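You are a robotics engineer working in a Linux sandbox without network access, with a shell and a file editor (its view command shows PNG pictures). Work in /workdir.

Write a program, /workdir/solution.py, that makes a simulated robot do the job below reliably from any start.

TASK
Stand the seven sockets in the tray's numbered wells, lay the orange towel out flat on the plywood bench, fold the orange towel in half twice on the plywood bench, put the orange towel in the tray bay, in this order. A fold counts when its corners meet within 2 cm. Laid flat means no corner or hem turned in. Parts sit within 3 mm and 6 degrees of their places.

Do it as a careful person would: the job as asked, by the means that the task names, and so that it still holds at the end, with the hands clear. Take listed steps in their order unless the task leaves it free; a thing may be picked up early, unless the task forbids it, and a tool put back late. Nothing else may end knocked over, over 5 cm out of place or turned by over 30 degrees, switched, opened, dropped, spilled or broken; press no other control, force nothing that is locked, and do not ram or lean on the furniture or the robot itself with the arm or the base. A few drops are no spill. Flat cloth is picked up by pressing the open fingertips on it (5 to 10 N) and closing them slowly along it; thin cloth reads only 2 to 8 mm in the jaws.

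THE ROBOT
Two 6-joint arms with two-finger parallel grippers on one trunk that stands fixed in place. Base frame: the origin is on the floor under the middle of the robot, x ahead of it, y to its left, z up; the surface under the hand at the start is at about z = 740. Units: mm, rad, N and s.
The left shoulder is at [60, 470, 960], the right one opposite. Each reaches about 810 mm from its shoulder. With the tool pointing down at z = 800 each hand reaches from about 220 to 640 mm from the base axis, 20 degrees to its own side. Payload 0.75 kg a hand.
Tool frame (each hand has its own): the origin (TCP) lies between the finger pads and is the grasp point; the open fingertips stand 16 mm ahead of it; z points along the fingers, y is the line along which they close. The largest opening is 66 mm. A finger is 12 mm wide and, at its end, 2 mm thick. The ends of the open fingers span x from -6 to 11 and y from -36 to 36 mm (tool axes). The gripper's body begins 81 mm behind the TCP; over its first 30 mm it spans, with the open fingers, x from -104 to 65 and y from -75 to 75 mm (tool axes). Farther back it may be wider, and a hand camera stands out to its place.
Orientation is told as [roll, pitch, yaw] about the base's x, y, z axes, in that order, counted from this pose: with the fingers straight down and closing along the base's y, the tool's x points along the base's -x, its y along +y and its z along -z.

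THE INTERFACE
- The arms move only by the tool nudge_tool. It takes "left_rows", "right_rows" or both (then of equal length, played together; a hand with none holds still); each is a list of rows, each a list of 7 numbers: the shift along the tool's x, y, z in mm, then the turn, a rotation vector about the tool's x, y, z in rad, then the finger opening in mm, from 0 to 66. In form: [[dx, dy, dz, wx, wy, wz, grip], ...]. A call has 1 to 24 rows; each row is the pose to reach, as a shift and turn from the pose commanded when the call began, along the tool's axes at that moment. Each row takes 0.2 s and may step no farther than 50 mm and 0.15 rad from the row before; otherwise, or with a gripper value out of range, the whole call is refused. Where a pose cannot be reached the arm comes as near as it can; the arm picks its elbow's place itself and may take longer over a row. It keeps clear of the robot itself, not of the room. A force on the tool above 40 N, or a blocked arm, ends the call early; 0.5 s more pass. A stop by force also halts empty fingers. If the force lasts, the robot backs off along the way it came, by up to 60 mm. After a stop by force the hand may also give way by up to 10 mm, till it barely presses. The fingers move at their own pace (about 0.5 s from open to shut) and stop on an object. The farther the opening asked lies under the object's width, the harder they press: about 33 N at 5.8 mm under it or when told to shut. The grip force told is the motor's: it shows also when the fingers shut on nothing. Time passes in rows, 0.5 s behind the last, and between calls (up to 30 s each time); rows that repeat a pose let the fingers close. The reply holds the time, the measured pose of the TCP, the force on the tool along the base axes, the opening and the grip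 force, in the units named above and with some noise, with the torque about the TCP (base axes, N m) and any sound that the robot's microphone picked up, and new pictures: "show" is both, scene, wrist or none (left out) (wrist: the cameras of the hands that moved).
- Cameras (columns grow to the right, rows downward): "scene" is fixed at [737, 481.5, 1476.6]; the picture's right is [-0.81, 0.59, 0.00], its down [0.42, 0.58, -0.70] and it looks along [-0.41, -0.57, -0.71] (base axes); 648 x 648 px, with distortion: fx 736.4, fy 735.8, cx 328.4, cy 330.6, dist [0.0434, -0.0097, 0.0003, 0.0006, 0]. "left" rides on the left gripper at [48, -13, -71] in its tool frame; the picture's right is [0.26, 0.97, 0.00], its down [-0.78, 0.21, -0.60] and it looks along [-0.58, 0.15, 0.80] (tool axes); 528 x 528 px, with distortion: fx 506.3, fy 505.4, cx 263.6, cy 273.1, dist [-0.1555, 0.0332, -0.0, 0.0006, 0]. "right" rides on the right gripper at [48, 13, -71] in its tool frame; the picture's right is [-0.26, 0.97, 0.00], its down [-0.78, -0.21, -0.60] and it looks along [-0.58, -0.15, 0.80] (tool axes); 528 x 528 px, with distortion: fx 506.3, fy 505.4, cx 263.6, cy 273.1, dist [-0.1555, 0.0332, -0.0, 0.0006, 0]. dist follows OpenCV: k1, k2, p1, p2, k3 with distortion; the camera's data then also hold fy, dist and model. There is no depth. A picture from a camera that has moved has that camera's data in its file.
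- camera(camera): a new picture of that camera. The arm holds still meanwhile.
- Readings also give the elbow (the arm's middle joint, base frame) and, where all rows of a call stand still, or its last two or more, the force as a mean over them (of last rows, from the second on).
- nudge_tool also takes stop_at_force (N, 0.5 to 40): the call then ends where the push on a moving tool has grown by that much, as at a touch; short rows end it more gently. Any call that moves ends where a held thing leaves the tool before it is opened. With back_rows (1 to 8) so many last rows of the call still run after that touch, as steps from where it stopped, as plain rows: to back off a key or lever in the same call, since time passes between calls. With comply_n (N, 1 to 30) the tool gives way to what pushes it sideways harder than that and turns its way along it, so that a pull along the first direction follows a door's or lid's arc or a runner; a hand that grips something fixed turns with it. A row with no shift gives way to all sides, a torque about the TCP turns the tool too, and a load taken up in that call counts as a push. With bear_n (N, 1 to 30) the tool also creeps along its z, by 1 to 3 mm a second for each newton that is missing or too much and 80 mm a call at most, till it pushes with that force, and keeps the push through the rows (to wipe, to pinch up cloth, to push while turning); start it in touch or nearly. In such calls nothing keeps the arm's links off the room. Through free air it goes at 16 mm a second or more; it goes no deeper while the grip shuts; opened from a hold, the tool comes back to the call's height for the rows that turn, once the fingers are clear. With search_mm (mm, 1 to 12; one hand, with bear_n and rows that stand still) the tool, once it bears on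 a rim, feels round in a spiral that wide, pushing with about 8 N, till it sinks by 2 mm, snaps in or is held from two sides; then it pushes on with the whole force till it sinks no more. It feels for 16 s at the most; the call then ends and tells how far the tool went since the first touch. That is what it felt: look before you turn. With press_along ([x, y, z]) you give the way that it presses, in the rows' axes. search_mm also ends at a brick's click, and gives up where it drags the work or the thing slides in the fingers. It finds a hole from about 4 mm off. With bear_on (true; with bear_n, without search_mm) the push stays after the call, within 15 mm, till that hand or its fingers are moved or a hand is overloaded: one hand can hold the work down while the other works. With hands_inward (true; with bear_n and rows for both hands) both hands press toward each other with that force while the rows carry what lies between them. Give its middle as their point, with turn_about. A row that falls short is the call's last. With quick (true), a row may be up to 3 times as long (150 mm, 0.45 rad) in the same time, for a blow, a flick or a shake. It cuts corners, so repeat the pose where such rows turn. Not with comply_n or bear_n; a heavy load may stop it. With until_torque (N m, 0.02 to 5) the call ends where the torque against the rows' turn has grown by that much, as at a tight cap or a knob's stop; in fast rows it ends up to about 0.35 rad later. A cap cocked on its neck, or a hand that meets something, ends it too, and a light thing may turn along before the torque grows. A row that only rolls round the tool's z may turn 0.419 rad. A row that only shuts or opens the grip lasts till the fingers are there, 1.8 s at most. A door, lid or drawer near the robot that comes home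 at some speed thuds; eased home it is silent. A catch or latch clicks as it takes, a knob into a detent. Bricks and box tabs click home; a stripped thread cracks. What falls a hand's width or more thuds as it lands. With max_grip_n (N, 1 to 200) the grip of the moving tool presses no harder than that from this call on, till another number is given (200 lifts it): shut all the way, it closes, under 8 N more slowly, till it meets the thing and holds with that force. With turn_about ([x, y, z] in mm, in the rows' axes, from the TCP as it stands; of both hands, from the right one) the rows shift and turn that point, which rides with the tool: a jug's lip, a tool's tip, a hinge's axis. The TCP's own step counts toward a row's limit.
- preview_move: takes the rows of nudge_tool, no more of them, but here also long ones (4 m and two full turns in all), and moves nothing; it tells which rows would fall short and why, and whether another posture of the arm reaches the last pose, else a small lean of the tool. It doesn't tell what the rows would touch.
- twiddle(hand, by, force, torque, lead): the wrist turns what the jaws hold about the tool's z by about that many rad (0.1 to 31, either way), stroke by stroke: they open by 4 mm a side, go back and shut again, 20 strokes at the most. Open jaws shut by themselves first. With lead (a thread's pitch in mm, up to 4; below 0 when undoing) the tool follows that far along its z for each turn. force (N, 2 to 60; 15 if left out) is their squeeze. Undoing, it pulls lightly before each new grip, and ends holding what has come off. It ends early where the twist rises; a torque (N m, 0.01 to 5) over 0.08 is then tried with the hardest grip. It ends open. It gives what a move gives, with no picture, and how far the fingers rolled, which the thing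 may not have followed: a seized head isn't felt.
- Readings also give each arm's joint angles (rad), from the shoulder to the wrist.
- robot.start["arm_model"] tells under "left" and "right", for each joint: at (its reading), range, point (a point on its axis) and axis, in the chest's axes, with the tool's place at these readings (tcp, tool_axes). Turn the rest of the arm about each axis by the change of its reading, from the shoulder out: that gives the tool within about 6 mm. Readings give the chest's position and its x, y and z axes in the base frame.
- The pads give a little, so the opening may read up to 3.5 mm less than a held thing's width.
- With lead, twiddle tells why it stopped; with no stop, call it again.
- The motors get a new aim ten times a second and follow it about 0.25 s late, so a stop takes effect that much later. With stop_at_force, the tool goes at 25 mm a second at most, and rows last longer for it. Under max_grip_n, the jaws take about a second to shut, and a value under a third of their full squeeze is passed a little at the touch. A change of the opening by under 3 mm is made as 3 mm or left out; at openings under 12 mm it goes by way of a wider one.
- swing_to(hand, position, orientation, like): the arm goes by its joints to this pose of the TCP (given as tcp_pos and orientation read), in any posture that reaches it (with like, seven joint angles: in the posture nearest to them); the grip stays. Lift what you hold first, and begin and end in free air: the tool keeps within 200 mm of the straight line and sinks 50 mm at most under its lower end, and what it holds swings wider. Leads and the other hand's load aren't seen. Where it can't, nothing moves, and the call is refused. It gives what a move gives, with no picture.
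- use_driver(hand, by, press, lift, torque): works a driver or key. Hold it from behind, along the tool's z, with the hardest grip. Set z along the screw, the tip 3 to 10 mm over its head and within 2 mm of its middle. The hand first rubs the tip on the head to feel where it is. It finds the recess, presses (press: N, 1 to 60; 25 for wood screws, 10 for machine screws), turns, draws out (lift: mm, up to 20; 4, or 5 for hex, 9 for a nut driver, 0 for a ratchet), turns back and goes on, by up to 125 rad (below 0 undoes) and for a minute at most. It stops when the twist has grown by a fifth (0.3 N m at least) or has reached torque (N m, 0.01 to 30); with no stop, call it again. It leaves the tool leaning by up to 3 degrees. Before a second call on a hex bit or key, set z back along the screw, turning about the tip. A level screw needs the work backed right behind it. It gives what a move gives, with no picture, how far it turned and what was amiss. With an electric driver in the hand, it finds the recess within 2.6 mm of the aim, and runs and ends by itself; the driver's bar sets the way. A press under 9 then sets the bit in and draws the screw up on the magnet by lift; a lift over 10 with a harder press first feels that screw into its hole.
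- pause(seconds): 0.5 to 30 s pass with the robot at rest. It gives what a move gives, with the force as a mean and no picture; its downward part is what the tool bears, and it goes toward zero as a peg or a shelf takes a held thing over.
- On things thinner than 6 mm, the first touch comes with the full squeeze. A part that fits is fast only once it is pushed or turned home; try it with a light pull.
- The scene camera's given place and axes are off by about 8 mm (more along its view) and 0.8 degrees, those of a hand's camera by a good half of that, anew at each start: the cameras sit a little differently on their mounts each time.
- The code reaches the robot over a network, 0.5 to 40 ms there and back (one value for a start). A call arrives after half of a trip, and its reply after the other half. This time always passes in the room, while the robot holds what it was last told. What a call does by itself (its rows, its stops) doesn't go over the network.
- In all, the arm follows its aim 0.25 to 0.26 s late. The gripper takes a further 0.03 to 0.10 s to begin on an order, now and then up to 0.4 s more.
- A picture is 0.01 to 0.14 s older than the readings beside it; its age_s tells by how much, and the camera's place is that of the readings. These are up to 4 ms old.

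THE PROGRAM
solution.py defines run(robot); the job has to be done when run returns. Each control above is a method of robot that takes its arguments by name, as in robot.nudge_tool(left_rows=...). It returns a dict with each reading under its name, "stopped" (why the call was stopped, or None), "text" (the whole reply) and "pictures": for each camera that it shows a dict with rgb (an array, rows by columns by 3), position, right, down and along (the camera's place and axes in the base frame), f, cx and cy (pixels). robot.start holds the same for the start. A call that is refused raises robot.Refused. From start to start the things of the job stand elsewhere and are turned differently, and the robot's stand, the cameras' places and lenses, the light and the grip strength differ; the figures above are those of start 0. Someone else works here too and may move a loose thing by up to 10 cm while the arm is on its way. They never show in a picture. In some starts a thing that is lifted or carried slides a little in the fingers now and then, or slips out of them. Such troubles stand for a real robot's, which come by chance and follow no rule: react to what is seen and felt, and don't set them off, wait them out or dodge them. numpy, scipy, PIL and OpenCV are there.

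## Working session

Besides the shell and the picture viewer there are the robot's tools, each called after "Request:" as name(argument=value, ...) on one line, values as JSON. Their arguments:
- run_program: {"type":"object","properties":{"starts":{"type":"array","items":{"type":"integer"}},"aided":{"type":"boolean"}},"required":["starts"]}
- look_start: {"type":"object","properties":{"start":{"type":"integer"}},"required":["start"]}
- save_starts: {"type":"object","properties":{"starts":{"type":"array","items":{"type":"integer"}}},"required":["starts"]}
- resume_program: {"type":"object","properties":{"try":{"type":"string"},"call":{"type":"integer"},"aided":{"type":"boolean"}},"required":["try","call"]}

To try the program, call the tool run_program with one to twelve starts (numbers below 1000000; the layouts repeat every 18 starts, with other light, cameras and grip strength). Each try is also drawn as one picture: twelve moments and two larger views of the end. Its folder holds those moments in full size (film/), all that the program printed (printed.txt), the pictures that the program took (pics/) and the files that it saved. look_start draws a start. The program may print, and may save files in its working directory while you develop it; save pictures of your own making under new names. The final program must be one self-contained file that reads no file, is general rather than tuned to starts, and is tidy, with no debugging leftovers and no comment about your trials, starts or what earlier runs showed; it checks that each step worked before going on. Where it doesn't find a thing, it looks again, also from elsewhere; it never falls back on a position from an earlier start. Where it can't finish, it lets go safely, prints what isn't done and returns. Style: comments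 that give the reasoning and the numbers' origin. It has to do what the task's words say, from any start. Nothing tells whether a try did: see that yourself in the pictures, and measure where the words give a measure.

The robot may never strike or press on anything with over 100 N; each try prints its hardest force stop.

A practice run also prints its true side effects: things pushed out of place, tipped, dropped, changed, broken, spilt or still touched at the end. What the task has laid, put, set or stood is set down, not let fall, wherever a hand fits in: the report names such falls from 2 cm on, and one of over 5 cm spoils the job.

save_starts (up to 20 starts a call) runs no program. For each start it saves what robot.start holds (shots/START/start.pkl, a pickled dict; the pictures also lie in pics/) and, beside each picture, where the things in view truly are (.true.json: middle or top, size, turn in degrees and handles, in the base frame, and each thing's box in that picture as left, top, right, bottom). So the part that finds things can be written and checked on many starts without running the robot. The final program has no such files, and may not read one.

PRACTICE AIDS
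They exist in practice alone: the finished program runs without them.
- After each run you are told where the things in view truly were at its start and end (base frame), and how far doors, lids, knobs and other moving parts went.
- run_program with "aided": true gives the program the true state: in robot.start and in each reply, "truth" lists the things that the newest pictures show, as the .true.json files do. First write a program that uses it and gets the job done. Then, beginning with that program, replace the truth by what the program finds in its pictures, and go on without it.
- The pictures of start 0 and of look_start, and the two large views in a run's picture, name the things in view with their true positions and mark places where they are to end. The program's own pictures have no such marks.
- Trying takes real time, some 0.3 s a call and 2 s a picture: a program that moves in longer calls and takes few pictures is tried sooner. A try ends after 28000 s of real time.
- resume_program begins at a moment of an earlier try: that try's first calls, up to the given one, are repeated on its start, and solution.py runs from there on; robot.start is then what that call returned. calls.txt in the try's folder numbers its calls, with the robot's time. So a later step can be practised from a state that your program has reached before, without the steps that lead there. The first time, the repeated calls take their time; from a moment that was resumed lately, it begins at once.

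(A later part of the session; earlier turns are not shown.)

```bash
cd /workdir; cat src/a_geometry.py src/b_arm.py
```

```text
import cv2
import numpy as np
from scipy import ndimage
from scipy.spatial.transform import Rotation

# ======================================================================================
# Geometry and pictures
# ======================================================================================

BENCH = 740.0                       # height of the bench top; calibration takes up any offset
TIP = 16.0                          # the fingertips stand this far ahead of the TCP
OPEN = 66.0                         # largest opening of the fingers
UP = np.array([0.0, 0.0, 1.0])
FINGERS_DOWN = np.diag([-1.0, 1.0, -1.0])   # tool axes (columns) at roll = pitch = yaw = 0


class Stuck(Exception):
    """A step cannot be finished; the text says why."""


def norm(v):
    return float(np.linalg.norm(v))


def unit(v):
    return np.asarray(v, float) / max(norm(v), 1e-9)


def turn(vector):
    """Rotation matrix of a rotation vector."""
    return cv2.Rodrigues(np.array(vector, float))[0]


def turn_vector(matrix):
    return Rotation.from_matrix(matrix).as_rotvec()


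def heading(angle):
    """Level unit vector at this angle from the base's x."""
    return np.array([np.cos(angle), np.sin(angle), 0.0])


def bearing(v):
    return float(np.arctan2(v[1], v[0]))


def wrap(angle, period=2 * np.pi):
    return (angle + period / 2) % period - period / 2


def at(xy, z):
    return np.array([xy[0], xy[1], z], float)


def tool_axes(yaw, lean=0.0, towards=None):
    """Fingers down and turned by yaw, then leant so that they point towards a bearing.

    Leaning towards the yaw itself (the default) keeps the closing line level.
    """
    towards = yaw if towards is None else towards
    return turn(lean * heading(towards - np.pi / 2)) @ turn(yaw * UP) @ FINGERS_DOWN


def lean_and_yaw(axes):
    """The inverse of tool_axes: the lean as a rotation vector, and the yaw."""
    swing = np.cross(-UP, axes[:, 2])
    lean = unit(swing) * np.arctan2(norm(swing), -axes[2, 2])
    return lean, bearing((turn(-lean) @ axes @ FINGERS_DOWN)[:, 0])


def peaks(scores, apart, least=-np.inf):
    """Indices of a map's local maxima, the highest first."""
    found = np.argwhere((scores == ndimage.maximum_filter(scores, 2 * apart + 1)) & (scores > least))
    return sorted(map(tuple, found), key=lambda index: -scores[index])


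class View:
    """A picture with its camera's place (pos), axes (rows: right, down, along) and lens."""

    def __init__(self, data):
        self.rgb = np.asarray(data["rgb"])
        self.pos = np.array(data["position"], float)
        self.axes = Rotation.from_matrix([data["right"], data["down"], data["along"]]).as_matrix()
        self.focal = np.array([data["f"], data.get("fy", data["f"])], float)
        self.centre = np.array([data["cx"], data["cy"]], float)
        self.dist = np.array(data.get("dist", np.zeros(5)), float)
        self.free = np.ones(self.rgb.shape[:2], bool)   # False where the fingers hide the room
        self.edge_maps = {}

    def placed(self, pos, axes):
        other = object.__new__(View)
        other.__dict__.update(self.__dict__, pos=pos, axes=axes)
        return other

    def moved(self, step, pivot):
        """The camera turned by step[:3] about pivot and shifted by step[3:]."""
        spin = turn(step[:3])
        return self.placed(pivot + spin @ (self.pos - pivot) + step[3:], self.axes @ spin.T)

    def project(self, points):
        """Pixels of points; those behind the camera or far off its axis land far outside."""
        local = (np.asarray(points, float) - self.pos) @ self.axes.T
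        depth = np.maximum(local[..., 2], 1e-3)
        x, y = local[..., 0] / depth, local[..., 1] / depth
        outside = x * x + y * y > 1.0
        x, y = np.where(outside, 0, x), np.where(outside, 0, y)
        k1, k2, p1, p2, k3 = self.dist
        r = x * x + y * y
        bulge = 1 + r * (k1 + r * (k2 + r * k3))
        bent = np.stack([x * bulge + 2 * p1 * x * y + p2 * (r + 2 * x * x),
                         y * bulge + 2 * p2 * x * y + p1 * (r + 2 * y * y)], -1)
        return np.where(outside[..., None], -1e4, bent * self.focal + self.centre)

    def rays(self, pixels):
        bent = (np.reshape(pixels, (-1, 1, 2)) - self.centre) / self.focal
        flat = cv2.undistortPoints(bent.astype(float), np.eye(3), self.dist)[:, 0]
        return (np.c_[flat, np.ones(len(flat))] @ self.axes).reshape(np.shape(pixels)[:-1] + (3,))

    def hit(self, pixels, z):
        """Where the pixels' rays meet the level plane at height z."""
        rays = self.rays(pixels)
        return self.pos + rays * (z - self.pos[2]) / rays[..., 2:]

    def sees(self, pixels, margin=2):
        rows, columns = self.free.shape
        u, v = np.moveaxis(np.rint(pixels).astype(int), -1, 0)
        inside = (u >= margin) & (u < columns - margin) & (v >= margin) & (v < rows - margin)
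        return inside & self.free[np.clip(v, 0, rows - 1), np.clip(u, 0, columns - 1)]

    def hide(self, points, margin=5):
        """Mark what lies behind a convex body, given by points on it, as not seen."""
        pixels = self.project(points).reshape(-1, 2)
        pixels = pixels[pixels[:, 0] > -1e3].astype(np.int32)
        if len(pixels) > 2:
            body, hull = np.zeros(self.free.shape, np.uint8), cv2.convexHull(pixels)
            cv2.polylines(cv2.fillConvexPoly(body, hull, 1), [hull], True, 1, 2 * margin)
            self.free = self.free & (body == 0)

    def resample(self, points, image=None):
        """The picture (or a map of its size) at a grid of points, and which of them it shows."""
        pixels = self.project(points).astype(np.float32)
        image = self.rgb if image is None else image
        values = cv2.remap(image, pixels[..., 0], pixels[..., 1], cv2.INTER_LINEAR,
                           borderMode=cv2.BORDER_REPLICATE)
        return values, self.sees(pixels)

    def rectified(self, grid, z):
        """The picture as a map of the level plane at height z; it has no camera."""
        flat = self.placed(None, None)
        (flat.rgb, flat.free), flat.edge_maps = self.resample(grid.points(z)), {}
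        return flat

    def grey(self):
        grey = cv2.GaussianBlur(self.rgb.astype(np.float32) @ np.float32([0.45, 0.35, 0.2]), (0, 0), 0.7)
        return grey / max(float(np.median(grey[self.free])), 20.0)

    def redness(self, blur=1.0):
        """Hue between yellow (0) and red (1): about 0.4 for plywood, 0.65 for tray and towel."""
        r, g, b = cv2.split(cv2.GaussianBlur(self.rgb.astype(np.float32), (0, 0), blur))
        return np.clip((r - g) / np.maximum(r - b, 0.15 * r + 4), 0, 1)

    def orange(self, tray):
        """0 on plywood and about 1 on the towel, by the ratio of red to green.

        Where red is overexposed that ratio fails, but the towel still has less blue than wood.
        """
        r, g, b = cv2.split(cv2.GaussianBlur(self.rgb.astype(np.float32), (0, 0), 0.8) + 6)
        red, yellow = np.log(r / g * (285 - g) / (285 - r)), np.log(g / b)     # 285 undoes the roll-off in bright places
        beside = self.placed(self.pos, self.axes)
        beside.hide(np.linspace(tray.corners()[:, None], tray.corners(), 12), 3)
        plywood = beside.free & (red > 0.25) & (red < 0.7)
        wood_red, wood_yellow = (np.median(red[plywood]), np.median(yellow[plywood])) if plywood.sum() > 2000 else (0.5, 0.33)
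        orange = np.minimum((red - wood_red) / 1.1, (r - g - 28) / 50 + np.maximum(235 - r, 0) / 40)
        orange = np.maximum(orange, np.clip((r - 240) / 20, 0, 1) * (yellow - wood_yellow - 0.08) / 0.2)
        return np.where(beside.free, orange, (orange - 0.38) / 0.62).astype(np.float32)    # the tray's wood reads 0.2 to 0.5

    def edges(self, blur):
        """Each pixel's edge as a complex number: strength (0 to 1) and its normal's angle doubled."""
        if blur not in self.edge_maps:
            r, g, b = cv2.split(cv2.GaussianBlur(np.log(self.rgb + np.float32(20)), (0, 0), blur))
            slopes = [cv2.Sobel(c, -1, 1, 0) + 1j * cv2.Sobel(c, -1, 0, 1) for c in ((r + g + b) / 3, r - b)]
            doubled = (slopes[0] ** 2 + 2 * slopes[1] ** 2) * (blur / 8) ** 2
            strength = np.sqrt(np.abs(doubled)) + 1e-6
            self.edge_maps[blur] = doubled / (strength * (strength + 0.03))
        return self.edge_maps[blur]

    def agreement(self, points, ahead, blur):
        """How well rows of model edges (from points to ahead) lie on the picture's: -1 to 1."""
        pixels, edges = self.project(points), self.edges(blur)
        normal = (self.project(ahead) - pixels) @ [1j, -1]
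        u, v = np.moveaxis(pixels.astype(np.float32), -1, 0)
        found = cv2.remap(np.dstack([edges.real, edges.imag]).astype(np.float32), u, v, cv2.INTER_LINEAR) @ [1, 1j]
        return ((found * normal.conj() ** 2).real / (np.abs(normal) ** 2 + 1e-9) * self.sees(pixels)).mean(-1)


class Grid:
    """A rectangle of the bench, sampled so that map[i, j] lies at low + step * (i, j)."""

    def __init__(self, low, high, step):
        self.low, self.step = np.array(low[:2], float), step
        self.shape = tuple(int(n) for n in np.ceil((np.array(high[:2]) - self.low) / step) + 1)

    def points(self, z):
        xy = self.place(np.stack(np.indices(self.shape), -1))
        return np.dstack([xy, np.full(self.shape, float(z))])

    def place(self, index):
        return self.low + self.step * np.asarray(index, float)

    def index(self, points):
        return (np.asarray(points)[..., :2] - self.low) / self.step

    def read(self, values, points, outside=0.0):
        index = np.moveaxis(np.atleast_2d(self.index(points)), -1, 0)
        found = ndimage.map_coordinates(np.asarray(values, np.float32), index, order=1, cval=outside)
        return found.reshape(np.shape(points)[:-1])


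class Outline:
    """Sample points of a model's edges, each with the edge's direction and a way across it."""

    def __init__(self):
        self.points, self.along, self.across = np.zeros((3, 0, 3))

    def add(self, points, along, across):
        self.points = np.vstack([self.points, points])
        self.along = np.vstack([self.along, np.broadcast_to(along, np.shape(points))])
        self.across = np.vstack([self.across, np.broadcast_to(across, np.shape(points))])

    def line(self, a, b, across, count, trim=0.08):
        part = np.linspace(trim, 1 - trim, count)[:, None]
        self.add((1 - part) * a + part * b, unit(np.subtract(b, a)), across)

    def circle(self, centre, radius, count, axes=np.eye(3)):
        angle = np.arange(count) * 2 * np.pi / count
        out = np.c_[np.cos(angle), np.sin(angle), 0 * angle] @ axes.T
        self.add(centre + radius * out, np.cross(axes[:, 2], out), out)

    def seek(self, view, image, reach, rising=True):
        """Look across each point, up to reach pixels either way, for the image's edge.

        With rising, only edges count at which the image grows in the direction across.
        Returns the edges' pixels, their normals and their strength (0 where there is none).
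        """
        pixels = view.project(self.points)
        tangent = view.project(self.points + 0.3 * self.along) - pixels
        normal = tangent[:, ::-1] * [1, -1] / (np.linalg.norm(tangent, axis=1)[:, None] + 1e-9)
        side = ((view.project(self.points + 0.3 * self.across) - pixels) * normal).sum(1)
        normal *= np.sign(side)[:, None]
        offsets = np.arange(-reach - 1.5, reach + 1.6, 0.5)
        probes = pixels[:, None] + offsets[:, None] * normal[:, None]
        slide = normal[:, None, ::-1] * [1, -1]     # averaging along the edge quietens the grain
        profile = sum(ndimage.map_coordinates(image, np.moveaxis(probes + k * slide, -1, 0)[::-1], order=1)
                      for k in (-1, 0, 1)) / 3
        slope = profile[:, 4:] - profile[:, :-4]
        slope = slope if rising else np.abs(slope)
        rows, peak = np.arange(len(slope)), slope[:, 1:-1].argmax(1) + 1
        before, top, after = slope[rows, peak - 1], slope[rows, peak], slope[rows, peak + 1]
        fine = np.clip(0.5 * (before - after) / (before - 2 * top + after - 1e-9), -1, 1)
        offset = offsets[peak + 2] + 0.5 * fine
        found = view.sees(probes[:, 0]) & view.sees(probes[:, -1]) & (top >= before) & (top >= after)
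        return pixels + offset[:, None] * normal, normal, np.where(found, np.maximum(top, 0), 0)


def robust_fit(misses, start, spread, width):
    """Improve parameters so that misses(parameters), in pixels, vanish.

    Misses well beyond width count as outliers; spread is how far from zero each parameter is
    expected. Returns the parameters, the misses left and the data's information matrix.
    """
    first = misses(start)
    slopes = np.array([(misses(start + 1e-2 * step) - first) / 1e-2 for step in np.diag(spread)]).T
    left = first
    for stage in (2.0, 1.5, 1.2, 1.0, 1.0):
        weight = 1 / (1 + (left / (width * stage)) ** 2) ** 2
        information = slopes.T @ (slopes * weight[:, None])
        step = -np.linalg.solve(information + np.eye(len(start)), slopes.T @ (first * weight) + start / spread)
        left = first + slopes @ step
    return start + step * spread, left, information / np.outer(spread, spread)


# ======================================================================================
# The arms
# ======================================================================================

# Tool axes (columns) in the frame of the last link, whose x runs along the fingers.
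LINK_TO_TOOL = np.array([[0.0, 0, 1], [0, 1, 0], [-1, 0, 0]])
X_AXIS, Y_AXIS = np.eye(3)[:2]
ROW_MM, ROW_RAD, ROWS = 46.0, 0.135, 24     # a little under nudge_tool's limits

# What lies between the readings and the truth, with the spread to be expected of each.
# Shoulder and elbow are nearly true; the degrees that the tool is off come from the wrist.
JOINTS, TOOL_SHIFT, BASE_SHIFT, CAMERA_TURN = slice(0, 6), slice(6, 9), slice(9, 12), slice(12, 15)
ERROR_SPREAD = np.r_[[0.01] * 3, [0.04] * 3, [5.0] * 3, 3.0, 3.0, 6.0, [0.007] * 3]


def finger_points(opening):
    """Points on the two fingers, which taper to their tips (tool axes; measured in pictures)."""
    return np.array([[(x * (5.4 + 0.19 * s), side * (opening / 2 + y * (2.5 + 0.45 * s)), TIP - s)
                      for s in range(0, 71, 5) for x in (-1, 0, 1) for y in (0, 0.5, 1)] for side in (-1, 1)])


class Arm:
    """One arm's kinematics, calibration and last command.

    Poses are (position, axes) of the TCP. A read pose is one as the motors tell it; all
    other poses are true ones, in the frame that the calibration shares between the cameras.
    """

    def __init__(self, name, start):
        self.name = name
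        self.side = 1 if name == "left" else -1
        model = start["arm_model"][name]
        shoulder, elbow, wrist = (np.array(model["point"][j]) for j in (1, 3, 5))
        self.shoulder = np.array(start["chest position"]) + shoulder @ np.array(start["chest axes"])
        self.upper, self.fore, self.hand = norm(elbow - shoulder), norm(wrist - elbow), norm(model["tcp"] - wrist)
        self.errors = np.zeros(len(ERROR_SPREAD))
        self.note(start)
        self.command = self.read
        self.grip = OPEN
        # The camera's given mount, and its place as the fingertips in its pictures tell it.
        view = View(start["pictures"][name])
        self.mount_pos = self.read[1].T @ (view.pos - self.read[0])
        self.mount_axes = view.axes @ self.read[1]
        self.camera_pos = self.mount_pos.copy()

    def note(self, reply):
        def field(key):
            return reply[f"{self.name}_{key}"]
        axes = Rotation.from_euler("xyz", field("orientation")).as_matrix() @ FINGERS_DOWN
        self.read = (np.array(field("tcp_pos"), float), axes)
        self.gap = float(field("finger_gap"))
        self.force = np.array(field("ft_force"), float)

    def angles(self, pos, axes):
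        """Swing, rise of upper arm and forearm, and the wrist's roll, bend and spin."""
        wrist = pos - self.hand * axes[:, 2] - self.shoulder
        span = min(norm(wrist), self.upper + self.fore - 0.01)
        rise = np.arctan2(wrist[2], norm(wrist[:2]))

        def corner(near, far):
            return np.arccos(np.clip((near ** 2 + span ** 2 - far ** 2) / (2 * near * span), -1, 1))
        swing, fore = bearing(wrist), rise - corner(self.fore, self.upper)
        m = (turn(swing * UP) @ turn(-fore * Y_AXIS)).T @ axes @ LINK_TO_TOOL.T
        return np.array([swing, rise + corner(self.upper, self.fore), fore, np.arctan2(m[1, 0], -m[2, 0]),
                         np.arccos(np.clip(m[0, 0], -1, 1)), np.arctan2(m[0, 1], m[0, 2])])

    def forward(self, angles):
        swing, upper, fore, roll, bend, spin = angles
        out = self.upper * np.cos(upper) + self.fore * np.cos(fore)
        wrist = out * heading(swing) + (self.upper * np.sin(upper) + self.fore * np.sin(fore)) * UP
        axes = (turn(swing * UP) @ turn(-fore * Y_AXIS) @ turn(roll * X_AXIS) @ turn(bend * Y_AXIS)
                @ turn(spin * X_AXIS) @ LINK_TO_TOOL)
        return self.shoulder + wrist + self.hand * axes[:, 2], axes

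    def true_pose(self, read, errors=None):
        errors = self.errors if errors is None else errors
        pos, axes = self.forward(self.angles(*read) + errors[JOINTS])
        return pos + axes @ errors[TOOL_SHIFT] + errors[BASE_SHIFT], axes

    def read_pose(self, pos, axes):
        pos = pos - axes @ self.errors[TOOL_SHIFT] - self.errors[BASE_SHIFT]
        return self.forward(self.angles(pos, axes) - self.errors[JOINTS])

    @property
    def pose(self):
        """Where the tool is."""
        return self.true_pose(self.read)

    @property
    def goal(self):
        """Where the tool is told to be; the soft joints stop some millimetres off it."""
        return self.true_pose(self.command)

    @property
    def tip(self):
        pos, axes = self.pose
        return pos + TIP * axes[:, 2]

    def calibrated(self, view, errors=None):
        """A picture of this hand's camera, with the camera at its true place."""
        errors = self.errors if errors is None else errors
        axes = view.axes.T @ self.mount_axes
        pos, axes = self.true_pose((view.pos - axes @ self.mount_pos, axes), errors)
        return view.placed(pos + axes @ self.camera_pos, self.mount_axes @ turn(errors[CAMERA_TURN]) @ axes.T)

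    def hide_fingers(self, view, opening):
        on_hand = view.placed(self.camera_pos, self.mount_axes)
        for finger in finger_points(opening):
            on_hand.hide(finger, 6)
        view.free = on_hand.free
        return view

    def outward(self, point):
        """Bearing of a point as seen from the shoulder."""
        return bearing(at(point, 0) - self.shoulder)

    def reaches(self, pos, axes, slack=20.0):
        """True if the pose leaves the elbow some slack and the wrist clear of its limits.

        The upper arm stays 0.154 rad over the level at least. The wrist bends by 2.2 rad and
        spins by 3.05 rad at most; nearly straight, its two rolls would swing wildly.
        """
        span = norm(pos - axes @ (self.errors[TOOL_SHIFT] + self.hand * UP) - self.errors[BASE_SHIFT] - self.shoulder)
        if not 200 < span < self.upper + self.fore - slack:
            return False
        _, upper, _, roll, bend, spin = self.angles(pos, axes)
        return upper > 0.16 + 0.0015 * slack and abs(roll) < 1.3 and 0.25 < bend < 2.05 and abs(spin) < 2.85

    def holding_pose(self, tip, yaw, towards=None, least=0.0, most=1.4, slack=20.0):
        """The most upright pose that brings the fingertips to a point, or None."""
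        for lean in np.arange(least, most + 1e-6, 0.02):
            axes = tool_axes(yaw, lean, towards)
            if self.reaches(tip - TIP * axes[:, 2], axes, slack):
                return tip - TIP * axes[:, 2], axes
        return None

    def glide(self, start, end, step=ROW_MM, count=None):
        """Poses along a straight line; the spin keeps within the wrist's range on the way."""
        (lean_a, yaw_a), (lean_b, yaw_b) = lean_and_yaw(start[1]), lean_and_yaw(end[1])
        out_a, out_b = self.outward(start[0]), self.outward(end[0])
        yaw_a, yaw_b = out_a + wrap(yaw_a - out_a), out_b + wrap(yaw_b - out_b)
        sweep = np.hypot(norm(lean_b - lean_a), 1.15 * (yaw_b - yaw_a))
        count = count or max(1, int(np.ceil(max(norm(end[0] - start[0]) / step, sweep / (0.9 * ROW_RAD)))))
        return [(start[0] + k * (end[0] - start[0]),
                 turn(lean_a + k * (lean_b - lean_a)) @ turn((yaw_a + k * (yaw_b - yaw_a)) * UP) @ FINGERS_DOWN)
                for k in np.arange(1, count + 1) / count]


class Hands:
    """Moves the two arms to true poses and takes calibrated pictures."""

    def __init__(self, robot):
        self.robot = robot
        self.left, self.right = Arm("left", robot.start), Arm("right", robot.start)
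        self.arms = (self.left, self.right)
        self.scene_place = None     # the scene camera's true place and axes, once known

    def other(self, arm):
        return self.right if arm is self.left else self.left

    def note(self, reply):
        for arm in self.arms:
            arm.note(reply)
        return reply

    def play(self, paths, grips=None, **options):
        """Run the arms through lists of poses, together. Returns why it stopped, or None.

        grips gives an arm's new opening, as one number or as one for each pose.
        """
        count = max(len(path) for path in paths.values())
        plans = {}
        for arm, path in paths.items():
            grip = np.broadcast_to((grips or {}).get(arm, arm.grip), len(path))
            plan = [(arm.read_pose(*pose), float(np.clip(g, 0, OPEN))) for pose, g in zip(path, grip)]
            plans[arm] = plan + plan[-1:] * (count - len(plan))
        plans = self.within_limits(plans, 3 if options.get("quick") else 1)
        for first in range(0, len(next(iter(plans.values()))), ROWS):
            rows = {}
            for arm, plan in plans.items():
                pos, axes = arm.command
                rows[arm.name + "_rows"] = [
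                    [*map(float, axes.T @ (p - pos)), *map(float, turn_vector(axes.T @ a)), grip]
                    for (p, a), grip in plan[first:first + ROWS]]
                arm.command, arm.grip = plan[first:first + ROWS][-1]
            reply = self.note(self.robot.nudge_tool(**rows, **options))
            dbg_move(self, plans, reply, options)  #DBG
            stopped = reply["stopped"] or ("out of reach" in reply["text"] and "out of reach")
            if stopped or "bear_n" in options:
                for arm in plans:       # the robot has shifted the command to where the tool is
                    arm.command = arm.read
            if stopped:
                return stopped
        return None

    @staticmethod
    def within_limits(plans, pace):
        """Cut rows that are too long into equal parts, alike for both arms."""
        last = {arm: arm.command for arm in plans}
        out = {arm: [] for arm in plans}
        for rows in zip(*plans.values()):
            steps = {arm: (pose[0] - last[arm][0], turn_vector(pose[1] @ last[arm][1].T))
                     for arm, (pose, _) in zip(plans, rows)}
            parts = 1 + int(max(max(norm(shift) / 49.5, norm(spin) / 0.148) for shift, spin in steps.values()) / pace)
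            for arm, (pose, grip) in zip(plans, rows):
                shift, spin = steps[arm]
                out[arm] += [((last[arm][0] + k * shift, turn(k * spin) @ last[arm][1]), grip)
                             for k in np.arange(1, parts + 1) / parts]
                last[arm] = pose
        return out

    def move(self, arm, *poses, grip=None, step=ROW_MM, **options):
        """Move one arm in straight lines through the poses, and let it come to rest."""
        path = [arm.goal]
        for pose in poses:
            path += arm.glide(path[-1], pose, step)
        return self.play({arm: path[1:] + path[-1:]}, None if grip is None else {arm: grip}, **options)

    def creep(self, arm, pose, way, stops, **options):
        """Come to a pose along a direction, halting at these distances before it.

        Friction leaves the joints behind their command by much the same amount as long as they
        keep their direction, so each step adds the lag that the last one left.
        """
        for distance in stops:
            (pos, axes), (goal_pos, goal_axes) = arm.pose, arm.goal
            self.move(arm, (pose[0] - distance * way + goal_pos - pos, goal_axes @ axes.T @ pose[1]), step=20, **options)
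        return arm.pose[0] - pose[0]

    def shift(self, arm, offset, **options):
        pos, axes = arm.goal
        return self.move(arm, (pos + offset, axes), **options)

    def set_grip(self, arm, grip, rows=1, **options):
        return self.play({arm: [arm.goal] * rows}, {arm: grip}, **options)

    def wait(self, seconds):
        self.note(self.robot.pause(seconds=seconds))

    def picture(self, camera):
        return View(self.robot.camera(camera=camera)["pictures"][camera])

    def look(self, arm):
        return arm.hide_fingers(arm.calibrated(self.picture(arm.name)), arm.gap)

    def look_scene(self):
        view = self.picture("scene")
        return view.placed(*self.scene_place) if self.scene_place else view
```

```bash
cd /workdir; cat src/d_cell.py dev/lib.py dev/sc.py dev/res.sh dev/zc.py dev/v1.py dev/lg.sh dev/tl.sh dev/sl.sh
```

```text
# The robot's own stand reaches over the bench's near edge up to here (seen in pictures).
STAND_FRONT, STAND_TOP = 185.0, 835.0


class Cell(Hands):
    """The calibrated robot at its bench."""

    def __init__(self, robot):
        super().__init__(robot)
        self.tray = None

    def park(self, *arms):
        """Swing hands up and out to their own side, clear of the work and the cameras."""
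        paths = {}
        for arm in arms:
            pos, axes = arm.goal
            rest = (at(arm.shoulder + [270, -70 * arm.side, 0], BENCH + 290), tool_axes(-0.3 * arm.side, 0.25))
            if norm(pos - rest[0]) > 30:
                high = (at(pos, max(pos[2], BENCH + 150)), axes)
                paths[arm] = (arm.glide(arm.goal, high) if pos[2] < BENCH + 145 else []) + arm.glide(high, rest)
        if paths:
            self.play(paths, {arm: OPEN for arm in paths})

    def viewpoint(self, arm, target, distance, axes):
        """The pose with these axes from which the camera sees the target clear of the fingers."""
        sight = unit(axes @ arm.mount_axes.T @ [0, -0.12, 1])
        pos = target - distance * sight - axes @ arm.camera_pos
        # 110 mm over the bench clears all that stands on it, a heap of cloth included.
        clear = pos[2] > BENCH + 110 + TIP and pos[0] > 210
        return (pos, axes) if clear and arm.reaches(pos, axes) else None

    def overhead(self, arm, target, distance, sight=-UP):
        """The reachable pose that sees the target most nearly along a line of sight, or None."""
        out, best = arm.outward(target), (np.inf, None)
        now = wrap(lean_and_yaw(arm.goal[1])[1] - out)
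        for spin in np.arange(-2.7, 2.71, 0.3):
            leans = [(0, 0)] + [(a, b) for a in (0.2, 0.4, 0.55, 0.7) for b in np.arange(12) * np.pi / 6]
            for lean, towards in leans:
                axes = tool_axes(out + spin, lean, out + towards)
                steep = unit(axes @ arm.mount_axes.T @ [0, -0.12, 1]) @ sight
                cost = np.arccos(min(steep, 1.0)) + 0.06 * abs(spin - now)
                if cost < best[0]:
                    pose = self.viewpoint(arm, target, distance, axes)
                    best = (cost, pose) if pose else best
        return best[1]

    def travel(self, arm, pose, **options):
        """Go to a pose by a way that passes over all that stands on the bench."""
        (pos, axes), high = arm.goal, BENCH + 115
        corners = [(at(pos, high), axes)] * bool(pos[2] < high) + [(at(pose[0], high), pose[1])] * bool(pose[0][2] < high)
        return self.move(arm, *corners, pose, pose, **options)

    def look_down(self, target, distance, sight=-UP):
        """Bring the nearer hand's camera over a point. Returns that arm, or None."""
        for arm in sorted(self.arms, key=lambda arm: norm(arm.shoulder - target)):
            pose = self.overhead(arm, target, distance, sight)
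            if pose:
                self.park(self.other(arm))
                self.travel(arm, pose, grip=OPEN)
                return arm
        return None

    def clearance(self, pose, opening, sockets, cloth=()):
        """How far the hand in this pose keeps from bench, tray, robot's stand, sockets and cloth."""
        body = [(x, y, z) for x in (-104, -20, 65) for y in (-75, -38, 0, 38, 75) for z in (-81, -111)] + [(75, 0, -55)]
        points = pose[0] + np.vstack([*finger_points(opening), body]) @ pose[1].T
        local = self.tray.local(points)
        # Heights are held better than places, so they count threefold.
        wall = (local[:, 0] > 110) | ((np.abs(local[:, 1]) > TRAY_HALF[1] - TRAY_WALL - 4) & (local[:, 0] > TRAY_ROW_END - 4))
        top = np.where(wall, TRAY_WALL_TOP, np.where(local[:, 0] < TRAY_ROW_END + 4, TRAY_ROW_TOP - 3, TRAY_FLOOR))
        gaps = [np.maximum(self.tray.distance(points), 3 * (local[:, 2] - top)), 3 * local[:, 2],
                np.maximum(points[:, 0] - STAND_FRONT, points[:, 2] - STAND_TOP)]
        gaps += [socket.distance(points) for socket in sockets]
        gaps += [(np.abs((socket.body() - pose[0]) @ pose[1] - [-20, 0, -140]) - [85, 75, 59]).max(1) for socket in sockets]
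        if len(cloth):      # cloth gives way, so it only has to stay out from between the fingers and under the body
            cloth = (np.array(cloth) - pose[0]) @ pose[1]
            gaps.append(4 + 0.4 * np.maximum(np.maximum(np.abs(cloth[:, 0]) - 8, np.abs(cloth[:, 1]) - opening / 2), 0))
            gaps.append(4 + 0.4 * np.maximum((np.abs(cloth - [-20, 0, -110]) - [100, 85, 45]).max(1), 0))
        return min(gap.min() for gap in gaps)

    def find_tray(self):
        """The tray (None if it does not show) and the scene picture that it was sought in."""
        view = self.picture("scene")
        score, tray, _ = match_row(view, np.array([420.0, 100, 0]), 350, np.radians(np.arange(-30, 31, 2.0)))[0]
        dbg("tray", score, tray.pos, tray.yaw)  #DBG
        return tray if score > 0.15 else None, view

    def tour(self, arm, tray, opening):
        """Pictures of the tray from postures in which each wrist joint shows its offset."""
        views = []
        for spin, lean, towards in ((0, 0, 0), (0.7, 0.45, -2.0), (1.4, 0.3, 0), (2.4, 0.55, 0), (0.3, 0.3, 0.5),
                                    (-0.7, 0.45, 2.0), (-1.4, 0.35, -0.5), (-2.3, 0.55, 0.2), (0, 0.3, np.pi)):
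            poses = (self.viewpoint(arm, target, distance, tool_axes(out + spin * arm.side, lean, out + towards * arm.side))
                     for along in (0, 50, 100) for distance in (270, 330, 400)
                     for target in [tray.place(-70, along * arm.side, 20)] for out in [arm.outward(target)])
            pose = next((pose for pose in poses if pose), None)
            if pose:
                self.travel(arm, pose, grip=opening)
                views.append(self.picture(arm.name))
        self.park(arm)
        return views

    def measure_arms(self):
        """Look at the tray from several postures of each arm and solve for the arms' errors.

        True if the pictures agree; they do not, for one, if the tray was moved in between.
        """
        tray, scene = self.find_tray()
        pictures = []
        for arm in self.arms if tray else ():
            arm.errors = 0 * arm.errors
            for opening in (OPEN, 40.0):    # wide open, a finger may lie outside the picture
                views = self.tour(arm, tray, opening)
                if len(views) > 1 and fit_fingertips(arm, views, opening):
                    pictures += [(arm, arm.hide_fingers(view, opening)) for view in views]
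                    break
        fits = [snap_to_tray(arm.calibrated(view), tray) for arm, view in pictures]
        for _ in range(3):
            sightings = [(arm, view, *fit[:2]) for (arm, view), fit in zip(pictures, fits) if fit[2] > 80]
            if {sighting[0] for sighting in sightings} != set(self.arms):
                return False
            tray, misses = solve_calibration(self.arms, tray, sightings)
            fits = [fit_to_tray(arm.calibrated(view), tray, (6, 4, 3, 2), [0.01] * 3 + [3.0] * 3) for arm, view in pictures]
        self.tray = tray
        dbg("calibrated", self.tray.pos, self.tray.yaw, misses, [s[0].name[0] for s in sightings], len(pictures))  #DBG
        for arm in self.arms: dbg(arm.name, np.degrees(arm.errors[:6]), arm.errors[6:12], np.degrees(arm.errors[12:]))  #DBG
        _, seen, _ = match_row(scene, self.tray.well(17), 60, self.tray.yaw + np.radians(np.arange(-3, 3.1, 0.5)))[0]  #DBG
        scene = scene.moved(np.r_[0, 0, self.tray.yaw - seen.yaw, self.tray.well(17) - seen.well(17)], seen.well(17))  #DBG
        scene, _, agree = fit_to_tray(scene, self.tray, (5, 3, 2), [0.01] * 3 + [8.0] * 3)  #DBG
        self.scene_place = (scene.pos, scene.axes)  #DBG
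        return (misses < 6).sum() > 0.8 * len(pictures)

    def calibrate(self):
        for attempt in range(3):
            self.park(*self.arms)
            for arm in self.arms if attempt else ():    # in case it was the arms that hid the tray
                self.shift(arm, [-40 * attempt, 50 * attempt * arm.side, 0])
            if self.measure_arms():
                return
        raise Stuck("the cameras do not show the tray well enough to go by")
import glob, sys, pickle, json, time
import numpy as np
np.set_printoptions(precision=2, suppress=True, linewidth=200)
def dbg(*a): 
    if VERB[0]: print(*a)
VERB=[True]
def dbg_move(*a): pass
def dbg_pic(*a,**k): pass
def dbg_img(*a,**k): pass
dbg_scan=dbg_snap=dbg_img
for f in sorted(glob.glob('/workdir/src/[a-y]_*.py')): exec(compile(open(f).read(), f, 'exec'))
from vis import tile, start, truth, loadpic
def views(run):
    out=[]
    for d in pickle.load(open(sorted(glob.glob(f'/workdir/runs/{run}*/views.pkl'),key=len)[0],'rb')):
        v=object.__new__(View); v.__dict__.update(d); v.rgb=cv2.imdecode(d['png'],1); n=v.rgb.shape[0]; v.edge_maps={}
        v.free=np.unpackbits(d['free'])[:n*n].reshape(n,n).astype(bool)
        v.tray=d['tray'] and Tray(*d['tray']); out.append(v)
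    return out
def show(m): return np.ascontiguousarray(m[::-1,::-1])
def label(im,t): 
    im=im.copy(); cv2.putText(im,str(t),(4,16),0,.55,(0,0,0),3); cv2.putText(im,str(t),(4,16),0,.55,(255,255,0),1); return im
WORDS = dict(zip(SIZES, 'eleven thirteen fifteen seventeen nineteen twenty-two twenty-four'.split()))

def mine(v,p):
    T=v.truth['call-out tray']['centre']; return v.tray.place(p[0]-T[0],p[1]-T[1],p[2]-BENCH)
def sock(v,z): return v.truth[WORDS[z]+' millimetre socket']
def dots(im,v,P,col=(0,255,0),r=12,k=1,off=(0,0)):
    for p in v.project(P):
        if abs(p).max()<2000: cv2.circle(im,(int(((p[0]-off[0]+.5)*k-.5)*16),int(((p[1]-off[1]+.5)*k-.5)*16)),r,col,-1,cv2.LINE_AA,4)
def crop_socket(v,s,text='',n=300):
    P=s.outline(v.pos)[0]+s.top; px=v.project(P); c=(px.max(0)+px.min(0))/2; w=int(max(np.ptp(px,axis=0).max()*1.25,40)); o=(c-w/2).astype(int)
    im=cv2.getRectSubPix(v.rgb,(w,w),(o[0]+(w-1)/2,o[1]+(w-1)/2)); im=cv2.resize((255*(im/255.)**.7).astype(np.uint8),(n,n),interpolation=cv2.INTER_CUBIC)
    dots(im,v,P,k=n/w,off=o,r=16); return label(im,text)
def thaw(o):
    if isinstance(o, dict) and '__cls__' in o:
        x = object.__new__(globals()[o['__cls__']]); x.__dict__.update({k: v for k, v in o.items() if k != '__cls__'}); return x
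    return o
def cell(path='/workdir/runs/011_start7/ck_sockets.pkl', cls=None):
    n,st,tr=pickle.load(open(path,'rb'))
    c=object.__new__(cls or TowelWork); c.__dict__.update({k:thaw(v) for k,v in st.items()}); c.arms=(c.left,c.right); return c
# sheet of scans: sc.py [-n NCOL] RUN...  (mosaic + outline + tips + true corners)
from lib import *
args=sys.argv[1:]; ncol=6
if args[0]=='-n': ncol=int(args[1]); args=args[2:]
ims=[]
for run in args:
    lo,hi=0,9999
    if ':' in run: run,r=run.split(':'); lo,hi=(int(x) for x in r.split('-'))
    vs=views(run); sc=pickle.load(open(sorted(glob.glob(f'/workdir/runs/{run}*/scans.pkl'),key=len)[0],'rb')); prev=0
    for s in sc:
        mine_=[v for v in vs if v.tag=='scan' and prev<v.call<=s['call']]; prev=s['call']
        if not lo<=s['call']<=hi: continue
        g=Grid(s['low'],s['low']+np.array(s['shape'])-1.001,1.0); g.shape=s['shape']; im=np.zeros(s['shape']+(3,),np.uint8)
        for v in mine_[::-1]:
            a,seen=v.resample(g.points(744)); im[seen]=a[seen]
        m=np.unpackbits(s['mask'])[:np.prod(s['shape'])].reshape(s['shape']).astype(bool); sh=Shape(g,m)
        def px(p): i=g.index(p); return int(i[1]),int(i[0])
        for p in sh.ring[::3]: cv2.circle(im,px(p),1,(0,255,255),-1)
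        if s['truth'] is not None:
            for p in s['truth']: cv2.circle(im,px(p),9,(0,0,255),3)
        for t in sh.tips()[:5]: cv2.line(im,px(t.point),px(t.point-(8+50*t.score)*t.inward),(0,255,0),4)
        y0=130 if g.index(sh.middle)[1]<680 else 370
        k=1584/ncol/660
        ims.append(label(cv2.resize(show(im[40:540,y0:y0+660]),None,fx=k,fy=k,interpolation=cv2.INTER_AREA),f"{run[-2:]} {s['call']}"))
    while len(ims)%ncol and len(args)>1 and hi==9999: ims.append(ims[0]*0)
tile(ims,ncol,'/tmp/o.png')
#!/bin/bash
for d in $(ls -d /workdir/runs/$1_*); do echo "== $(basename $d) stages: $(grep STAGE $d/log.txt | awk '{printf "%s", $5}') $(grep 'CHECKPOINT sockets' $d/log.txt | cut -d' ' -f1-2) $(grep 'STUCK\|Error' $d/log.txt | tr '\n' ' ')"; grep "RESULT" $d/log.txt | sed 's/ tips.*//; s/\.00//g; s/, /,/g; s/TOWEL //; s/ open [0-9.]*//' | cut -c1-150; done
from lib import *
# zc.py ncols width RUN:call[:corner idx]... zoom round the true corners
n=int(sys.argv[1]); W=float(sys.argv[2]); w=1584//n; ims=[]; cache={}
for a in sys.argv[3:]:
    r,k,*rest=a.split(':')
    if r not in cache: cache[r]={v.call:v for v in views(r)}
    v=cache[r][int(k)]; t=v.truth['orange towel']; C=np.array([mine(v,p) for p in t['own_corners']])
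    m=C[[int(i) for i in (rest[0] if rest else '0123')]].mean(0)
    c=v.project(m); px=int(W*v.focal[0]/norm(m-v.pos))
    im=cv2.getRectSubPix(v.rgb,(px,px),tuple(map(float,c))); o=c-(px-1)/2
    im=cv2.resize(im,(w,w),interpolation=cv2.INTER_CUBIC)
    for p,col in zip(C,((0,255,0),(0,255,255),(255,255,255),(0,0,255))): dots(im,v,p[None],col,40,w/px,o)
    ims.append(label(im,f'{r[:3]} {k} {v.cam} {v.tag} d={norm(m-v.pos):.0f}'))
while len(ims)%n: ims.append(ims[0]*0)
cv2.imwrite('/tmp/o.png',np.vstack([np.hstack(ims[i:i+n]) for i in range(0,len(ims),n)])[...,::-1])
from lib import *
vs=views(sys.argv[1])
tags=sys.argv[2].split(',') if len(sys.argv)>2 else ['']
sel=[v for v in vs if any(v.tag.startswith(t) or str(v.call)==t or ('-' in t and int(t.split('-')[0])<=v.call<=int(t.split('-')[1])) for t in tags)]
n=int(sys.argv[3]) if len(sys.argv)>3 else 4
w=int(sys.argv[4]) if len(sys.argv)>4 else 1584//n
ims=[label(cv2.resize(v.rgb,(w,w),interpolation=cv2.INTER_AREA),f'{v.call} {v.cam} {v.tag}') for v in sel]
while len(ims)%n: ims.append(ims[0]*0)
cv2.imwrite('/tmp/o.png',np.vstack([np.hstack(ims[i:i+n]) for i in range(0,len(ims),n)])[...,::-1])
#!/bin/bash
# short log: lg.sh RUN [from-call]
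f=$(ls -d /workdir/runs/$1*|head -1)/log.txt
awk -v n=${2:-0} '{c=substr($1,2)+0; if (c>=n || $1 !~ /^\[/) print}' $f | grep -v "   tip\|   sink" | grep -v "   mv" | sed 's/\.0\([],]\)/\1/g; s/array//g; s/  */ /g' | cut -c1-${3:-190}
awk -v n=${2:-0} '{c=substr($1,2)+0; if (c>=n) print}' $f | grep "reach\|stopped" | sed 's/goal-p.*gap/gap/; s/; the commanded.*//' | cut -c1-150
#!/bin/bash
# compact towel log
./lg.sh $1 ${2:-0} 170 | grep "pinch\|PAIR\|STAGE\|fits 434 290\|fits 434.00 290\|stopped\|held thing\|reach\|force" | sed 's/ miss \[[^]]*\]//; s/ force \[[^]]*\]//; s/ [0-9]*s\]/]/; s/\.[0-9]*\([] ]\)/\1/g; s/pinch //; s/left/L/; s/right/R/' | awk '{printf "%s%s", $0, ($2=="STAGE")?"\n":" | "}' | cut -c1-${3:-420}; echo
#!/bin/bash
# socket log
f=$(ls -d /workdir/runs/$1*|head -1)/log.txt
awk '/CHECKPOINT sockets/{exit} {print}' $f | awk -v n=${2:-0} -v m=${3:-9999} '{c=substr($1,2)+0; if (c>=n && c<=m) print}' | grep -v "   sink\|fingers\|\] left \[\|\] right \[\|calibrated\|\] tray" | awk '!/   mv/ || /held thing|force|reach/' | sed 's/np.float64//g; s/array//g; s/\.0\([],]\)/\1/g; s/  */ /g; s/goal-p.*gap/gap/; s/; the commanded.*//; s/\[ /[/g' | cut -c1-${4:-170}
```

View /workdir/start0/pics/000_scene.png

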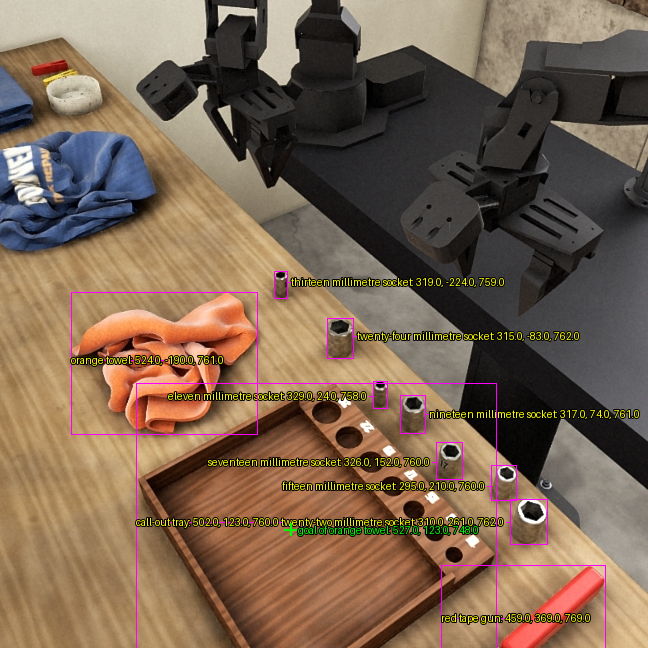

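```bash
cd /workdir/dev; ./res.sh 042; python3 sc.py -n 7 042_start41 042_start43 042_start53 042_start61 042_start44
```

```text
== 042_start37 stages: 000012000000001 [210 260s] [554 1074s] STUCK time 
[358 584s] RESULT1 [[60,472,5],[60,468,10],[44,41,6],[60,42,3]] top 768
[386 645s] RESULT2 [[34,80,13],[11,68,3],[44,44,5],[59,47,3]] top 775
== 042_start38 stages: 000012340000000 [207 267s] [569 1094s] STUCK time 
[364 600s] RESULT1 [[71,466,7],[54,459,6],[34,33,5],[50,31,3]] top 762
[390 656s] RESULT2 [[41,46,22],[18,38,5],[32,41,3],[51,39,3]] top 779
[412 693s] RESULT3 [[215,-250,31],[191,-259,17],[206,-265,13],[219,-260,11]] top 790
== 042_start39 stages: 0001233000010000 [202 268s] [586 1101s] STUCK time 
[326 534s] RESULT1 [[70,453,3],[50,457,12],[76,28,11],[75,16,3]] top 774
[352 585s] RESULT2 [[82,59,20],[63,27,16],[66,32,10],[75,23,3]] top 790
[373 627s] RESULT3 [[80,61,20],[64,29,14],[63,33,8],[75,29,3]] top 783
[395 675s] RESULT3 [[140,-86,67],[223,-260,25],[212,-261,16],[223,-259,11]] top 810
[537 968s] RESULT1 [[81,456,9],[143,443,21],[100,13,15],[37,26,3]] top 770
== 042_start41 stages: 000000000000000 [225 284s] [546 1072s] STUCK time 
== 042_start43 stages: 000000000000000 [237 323s] [541 1101s] STUCK time 
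== 042_start44 stages: 0000000000000000 [232 314s] [541 1068s] STUCK time 
== 042_start47 stages: 000012340000000 [210 284s] [552 1084s] STUCK time 
[352 605s] RESULT1 [[81,466,7],[58,458,3],[2,53,8],[29,36,3]] top 772
[376 640s] RESULT2 [[23,71,21],[-4,50,12],[-2,51,4],[30,37,3]] top 779
[398 678s] RESULT3 [[215,-228,27],[196,-257,23],[191,-256,15],[221,-263,11]] top 789
== 042_start48 stages: 00001233330000 [232 300s] [531 916s] STUCK the towel lies out of reach 
[379 599s] RESULT1 [[66,466,11],[43,450,3],[49,22,13],[45,33,3]] top 757
[402 637s] RESULT2 [[60,37,21],[42,29,21],[45,31,9],[41,41,3]] top 778
[426 682s] RESULT3 [[223,-261,29],[212,-272,25],[218,-280,16],[216,-268,11]] top 790
[450 730s] RESULT3 [[197,-218,30],[195,-236,25],[203,-244,15],[199,-233,11]] top 787
[471 772s] RESULT3 [[197,-216,30],[195,-233,25],[202,-240,16],[197,-228,11]] top 786
== 042_start49 stages: 0000123400000000 [225 303s] [577 1094s] STUCK time 
[365 603s] RESULT1 [[78,461,6],[48,449,3],[38,26,7],[52,27,3]] top 759
[388 641s] RESULT2 [[56,38,23],[31,26,15],[38,30,6],[52,32,3]] top 781
[412 681s] RESULT3 [[226,-245,29],[197,-258,19],[207,-264,15],[222,-261,11]] top 791
== 042_start51 stages: 0000001000000000 [231 307s] [563 1073s] STUCK time 
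[402 663s] RESULT1 [[87,463,7],[66,452,3],[3,51,5],[33,41,5]] top 770
== 042_start53 stages: 000000000000000 [260 309s] [581 1093s] STUCK time 
== 042_start61 stages: 00000000000000 [234 319s] [526 1074s] STUCK time 
```

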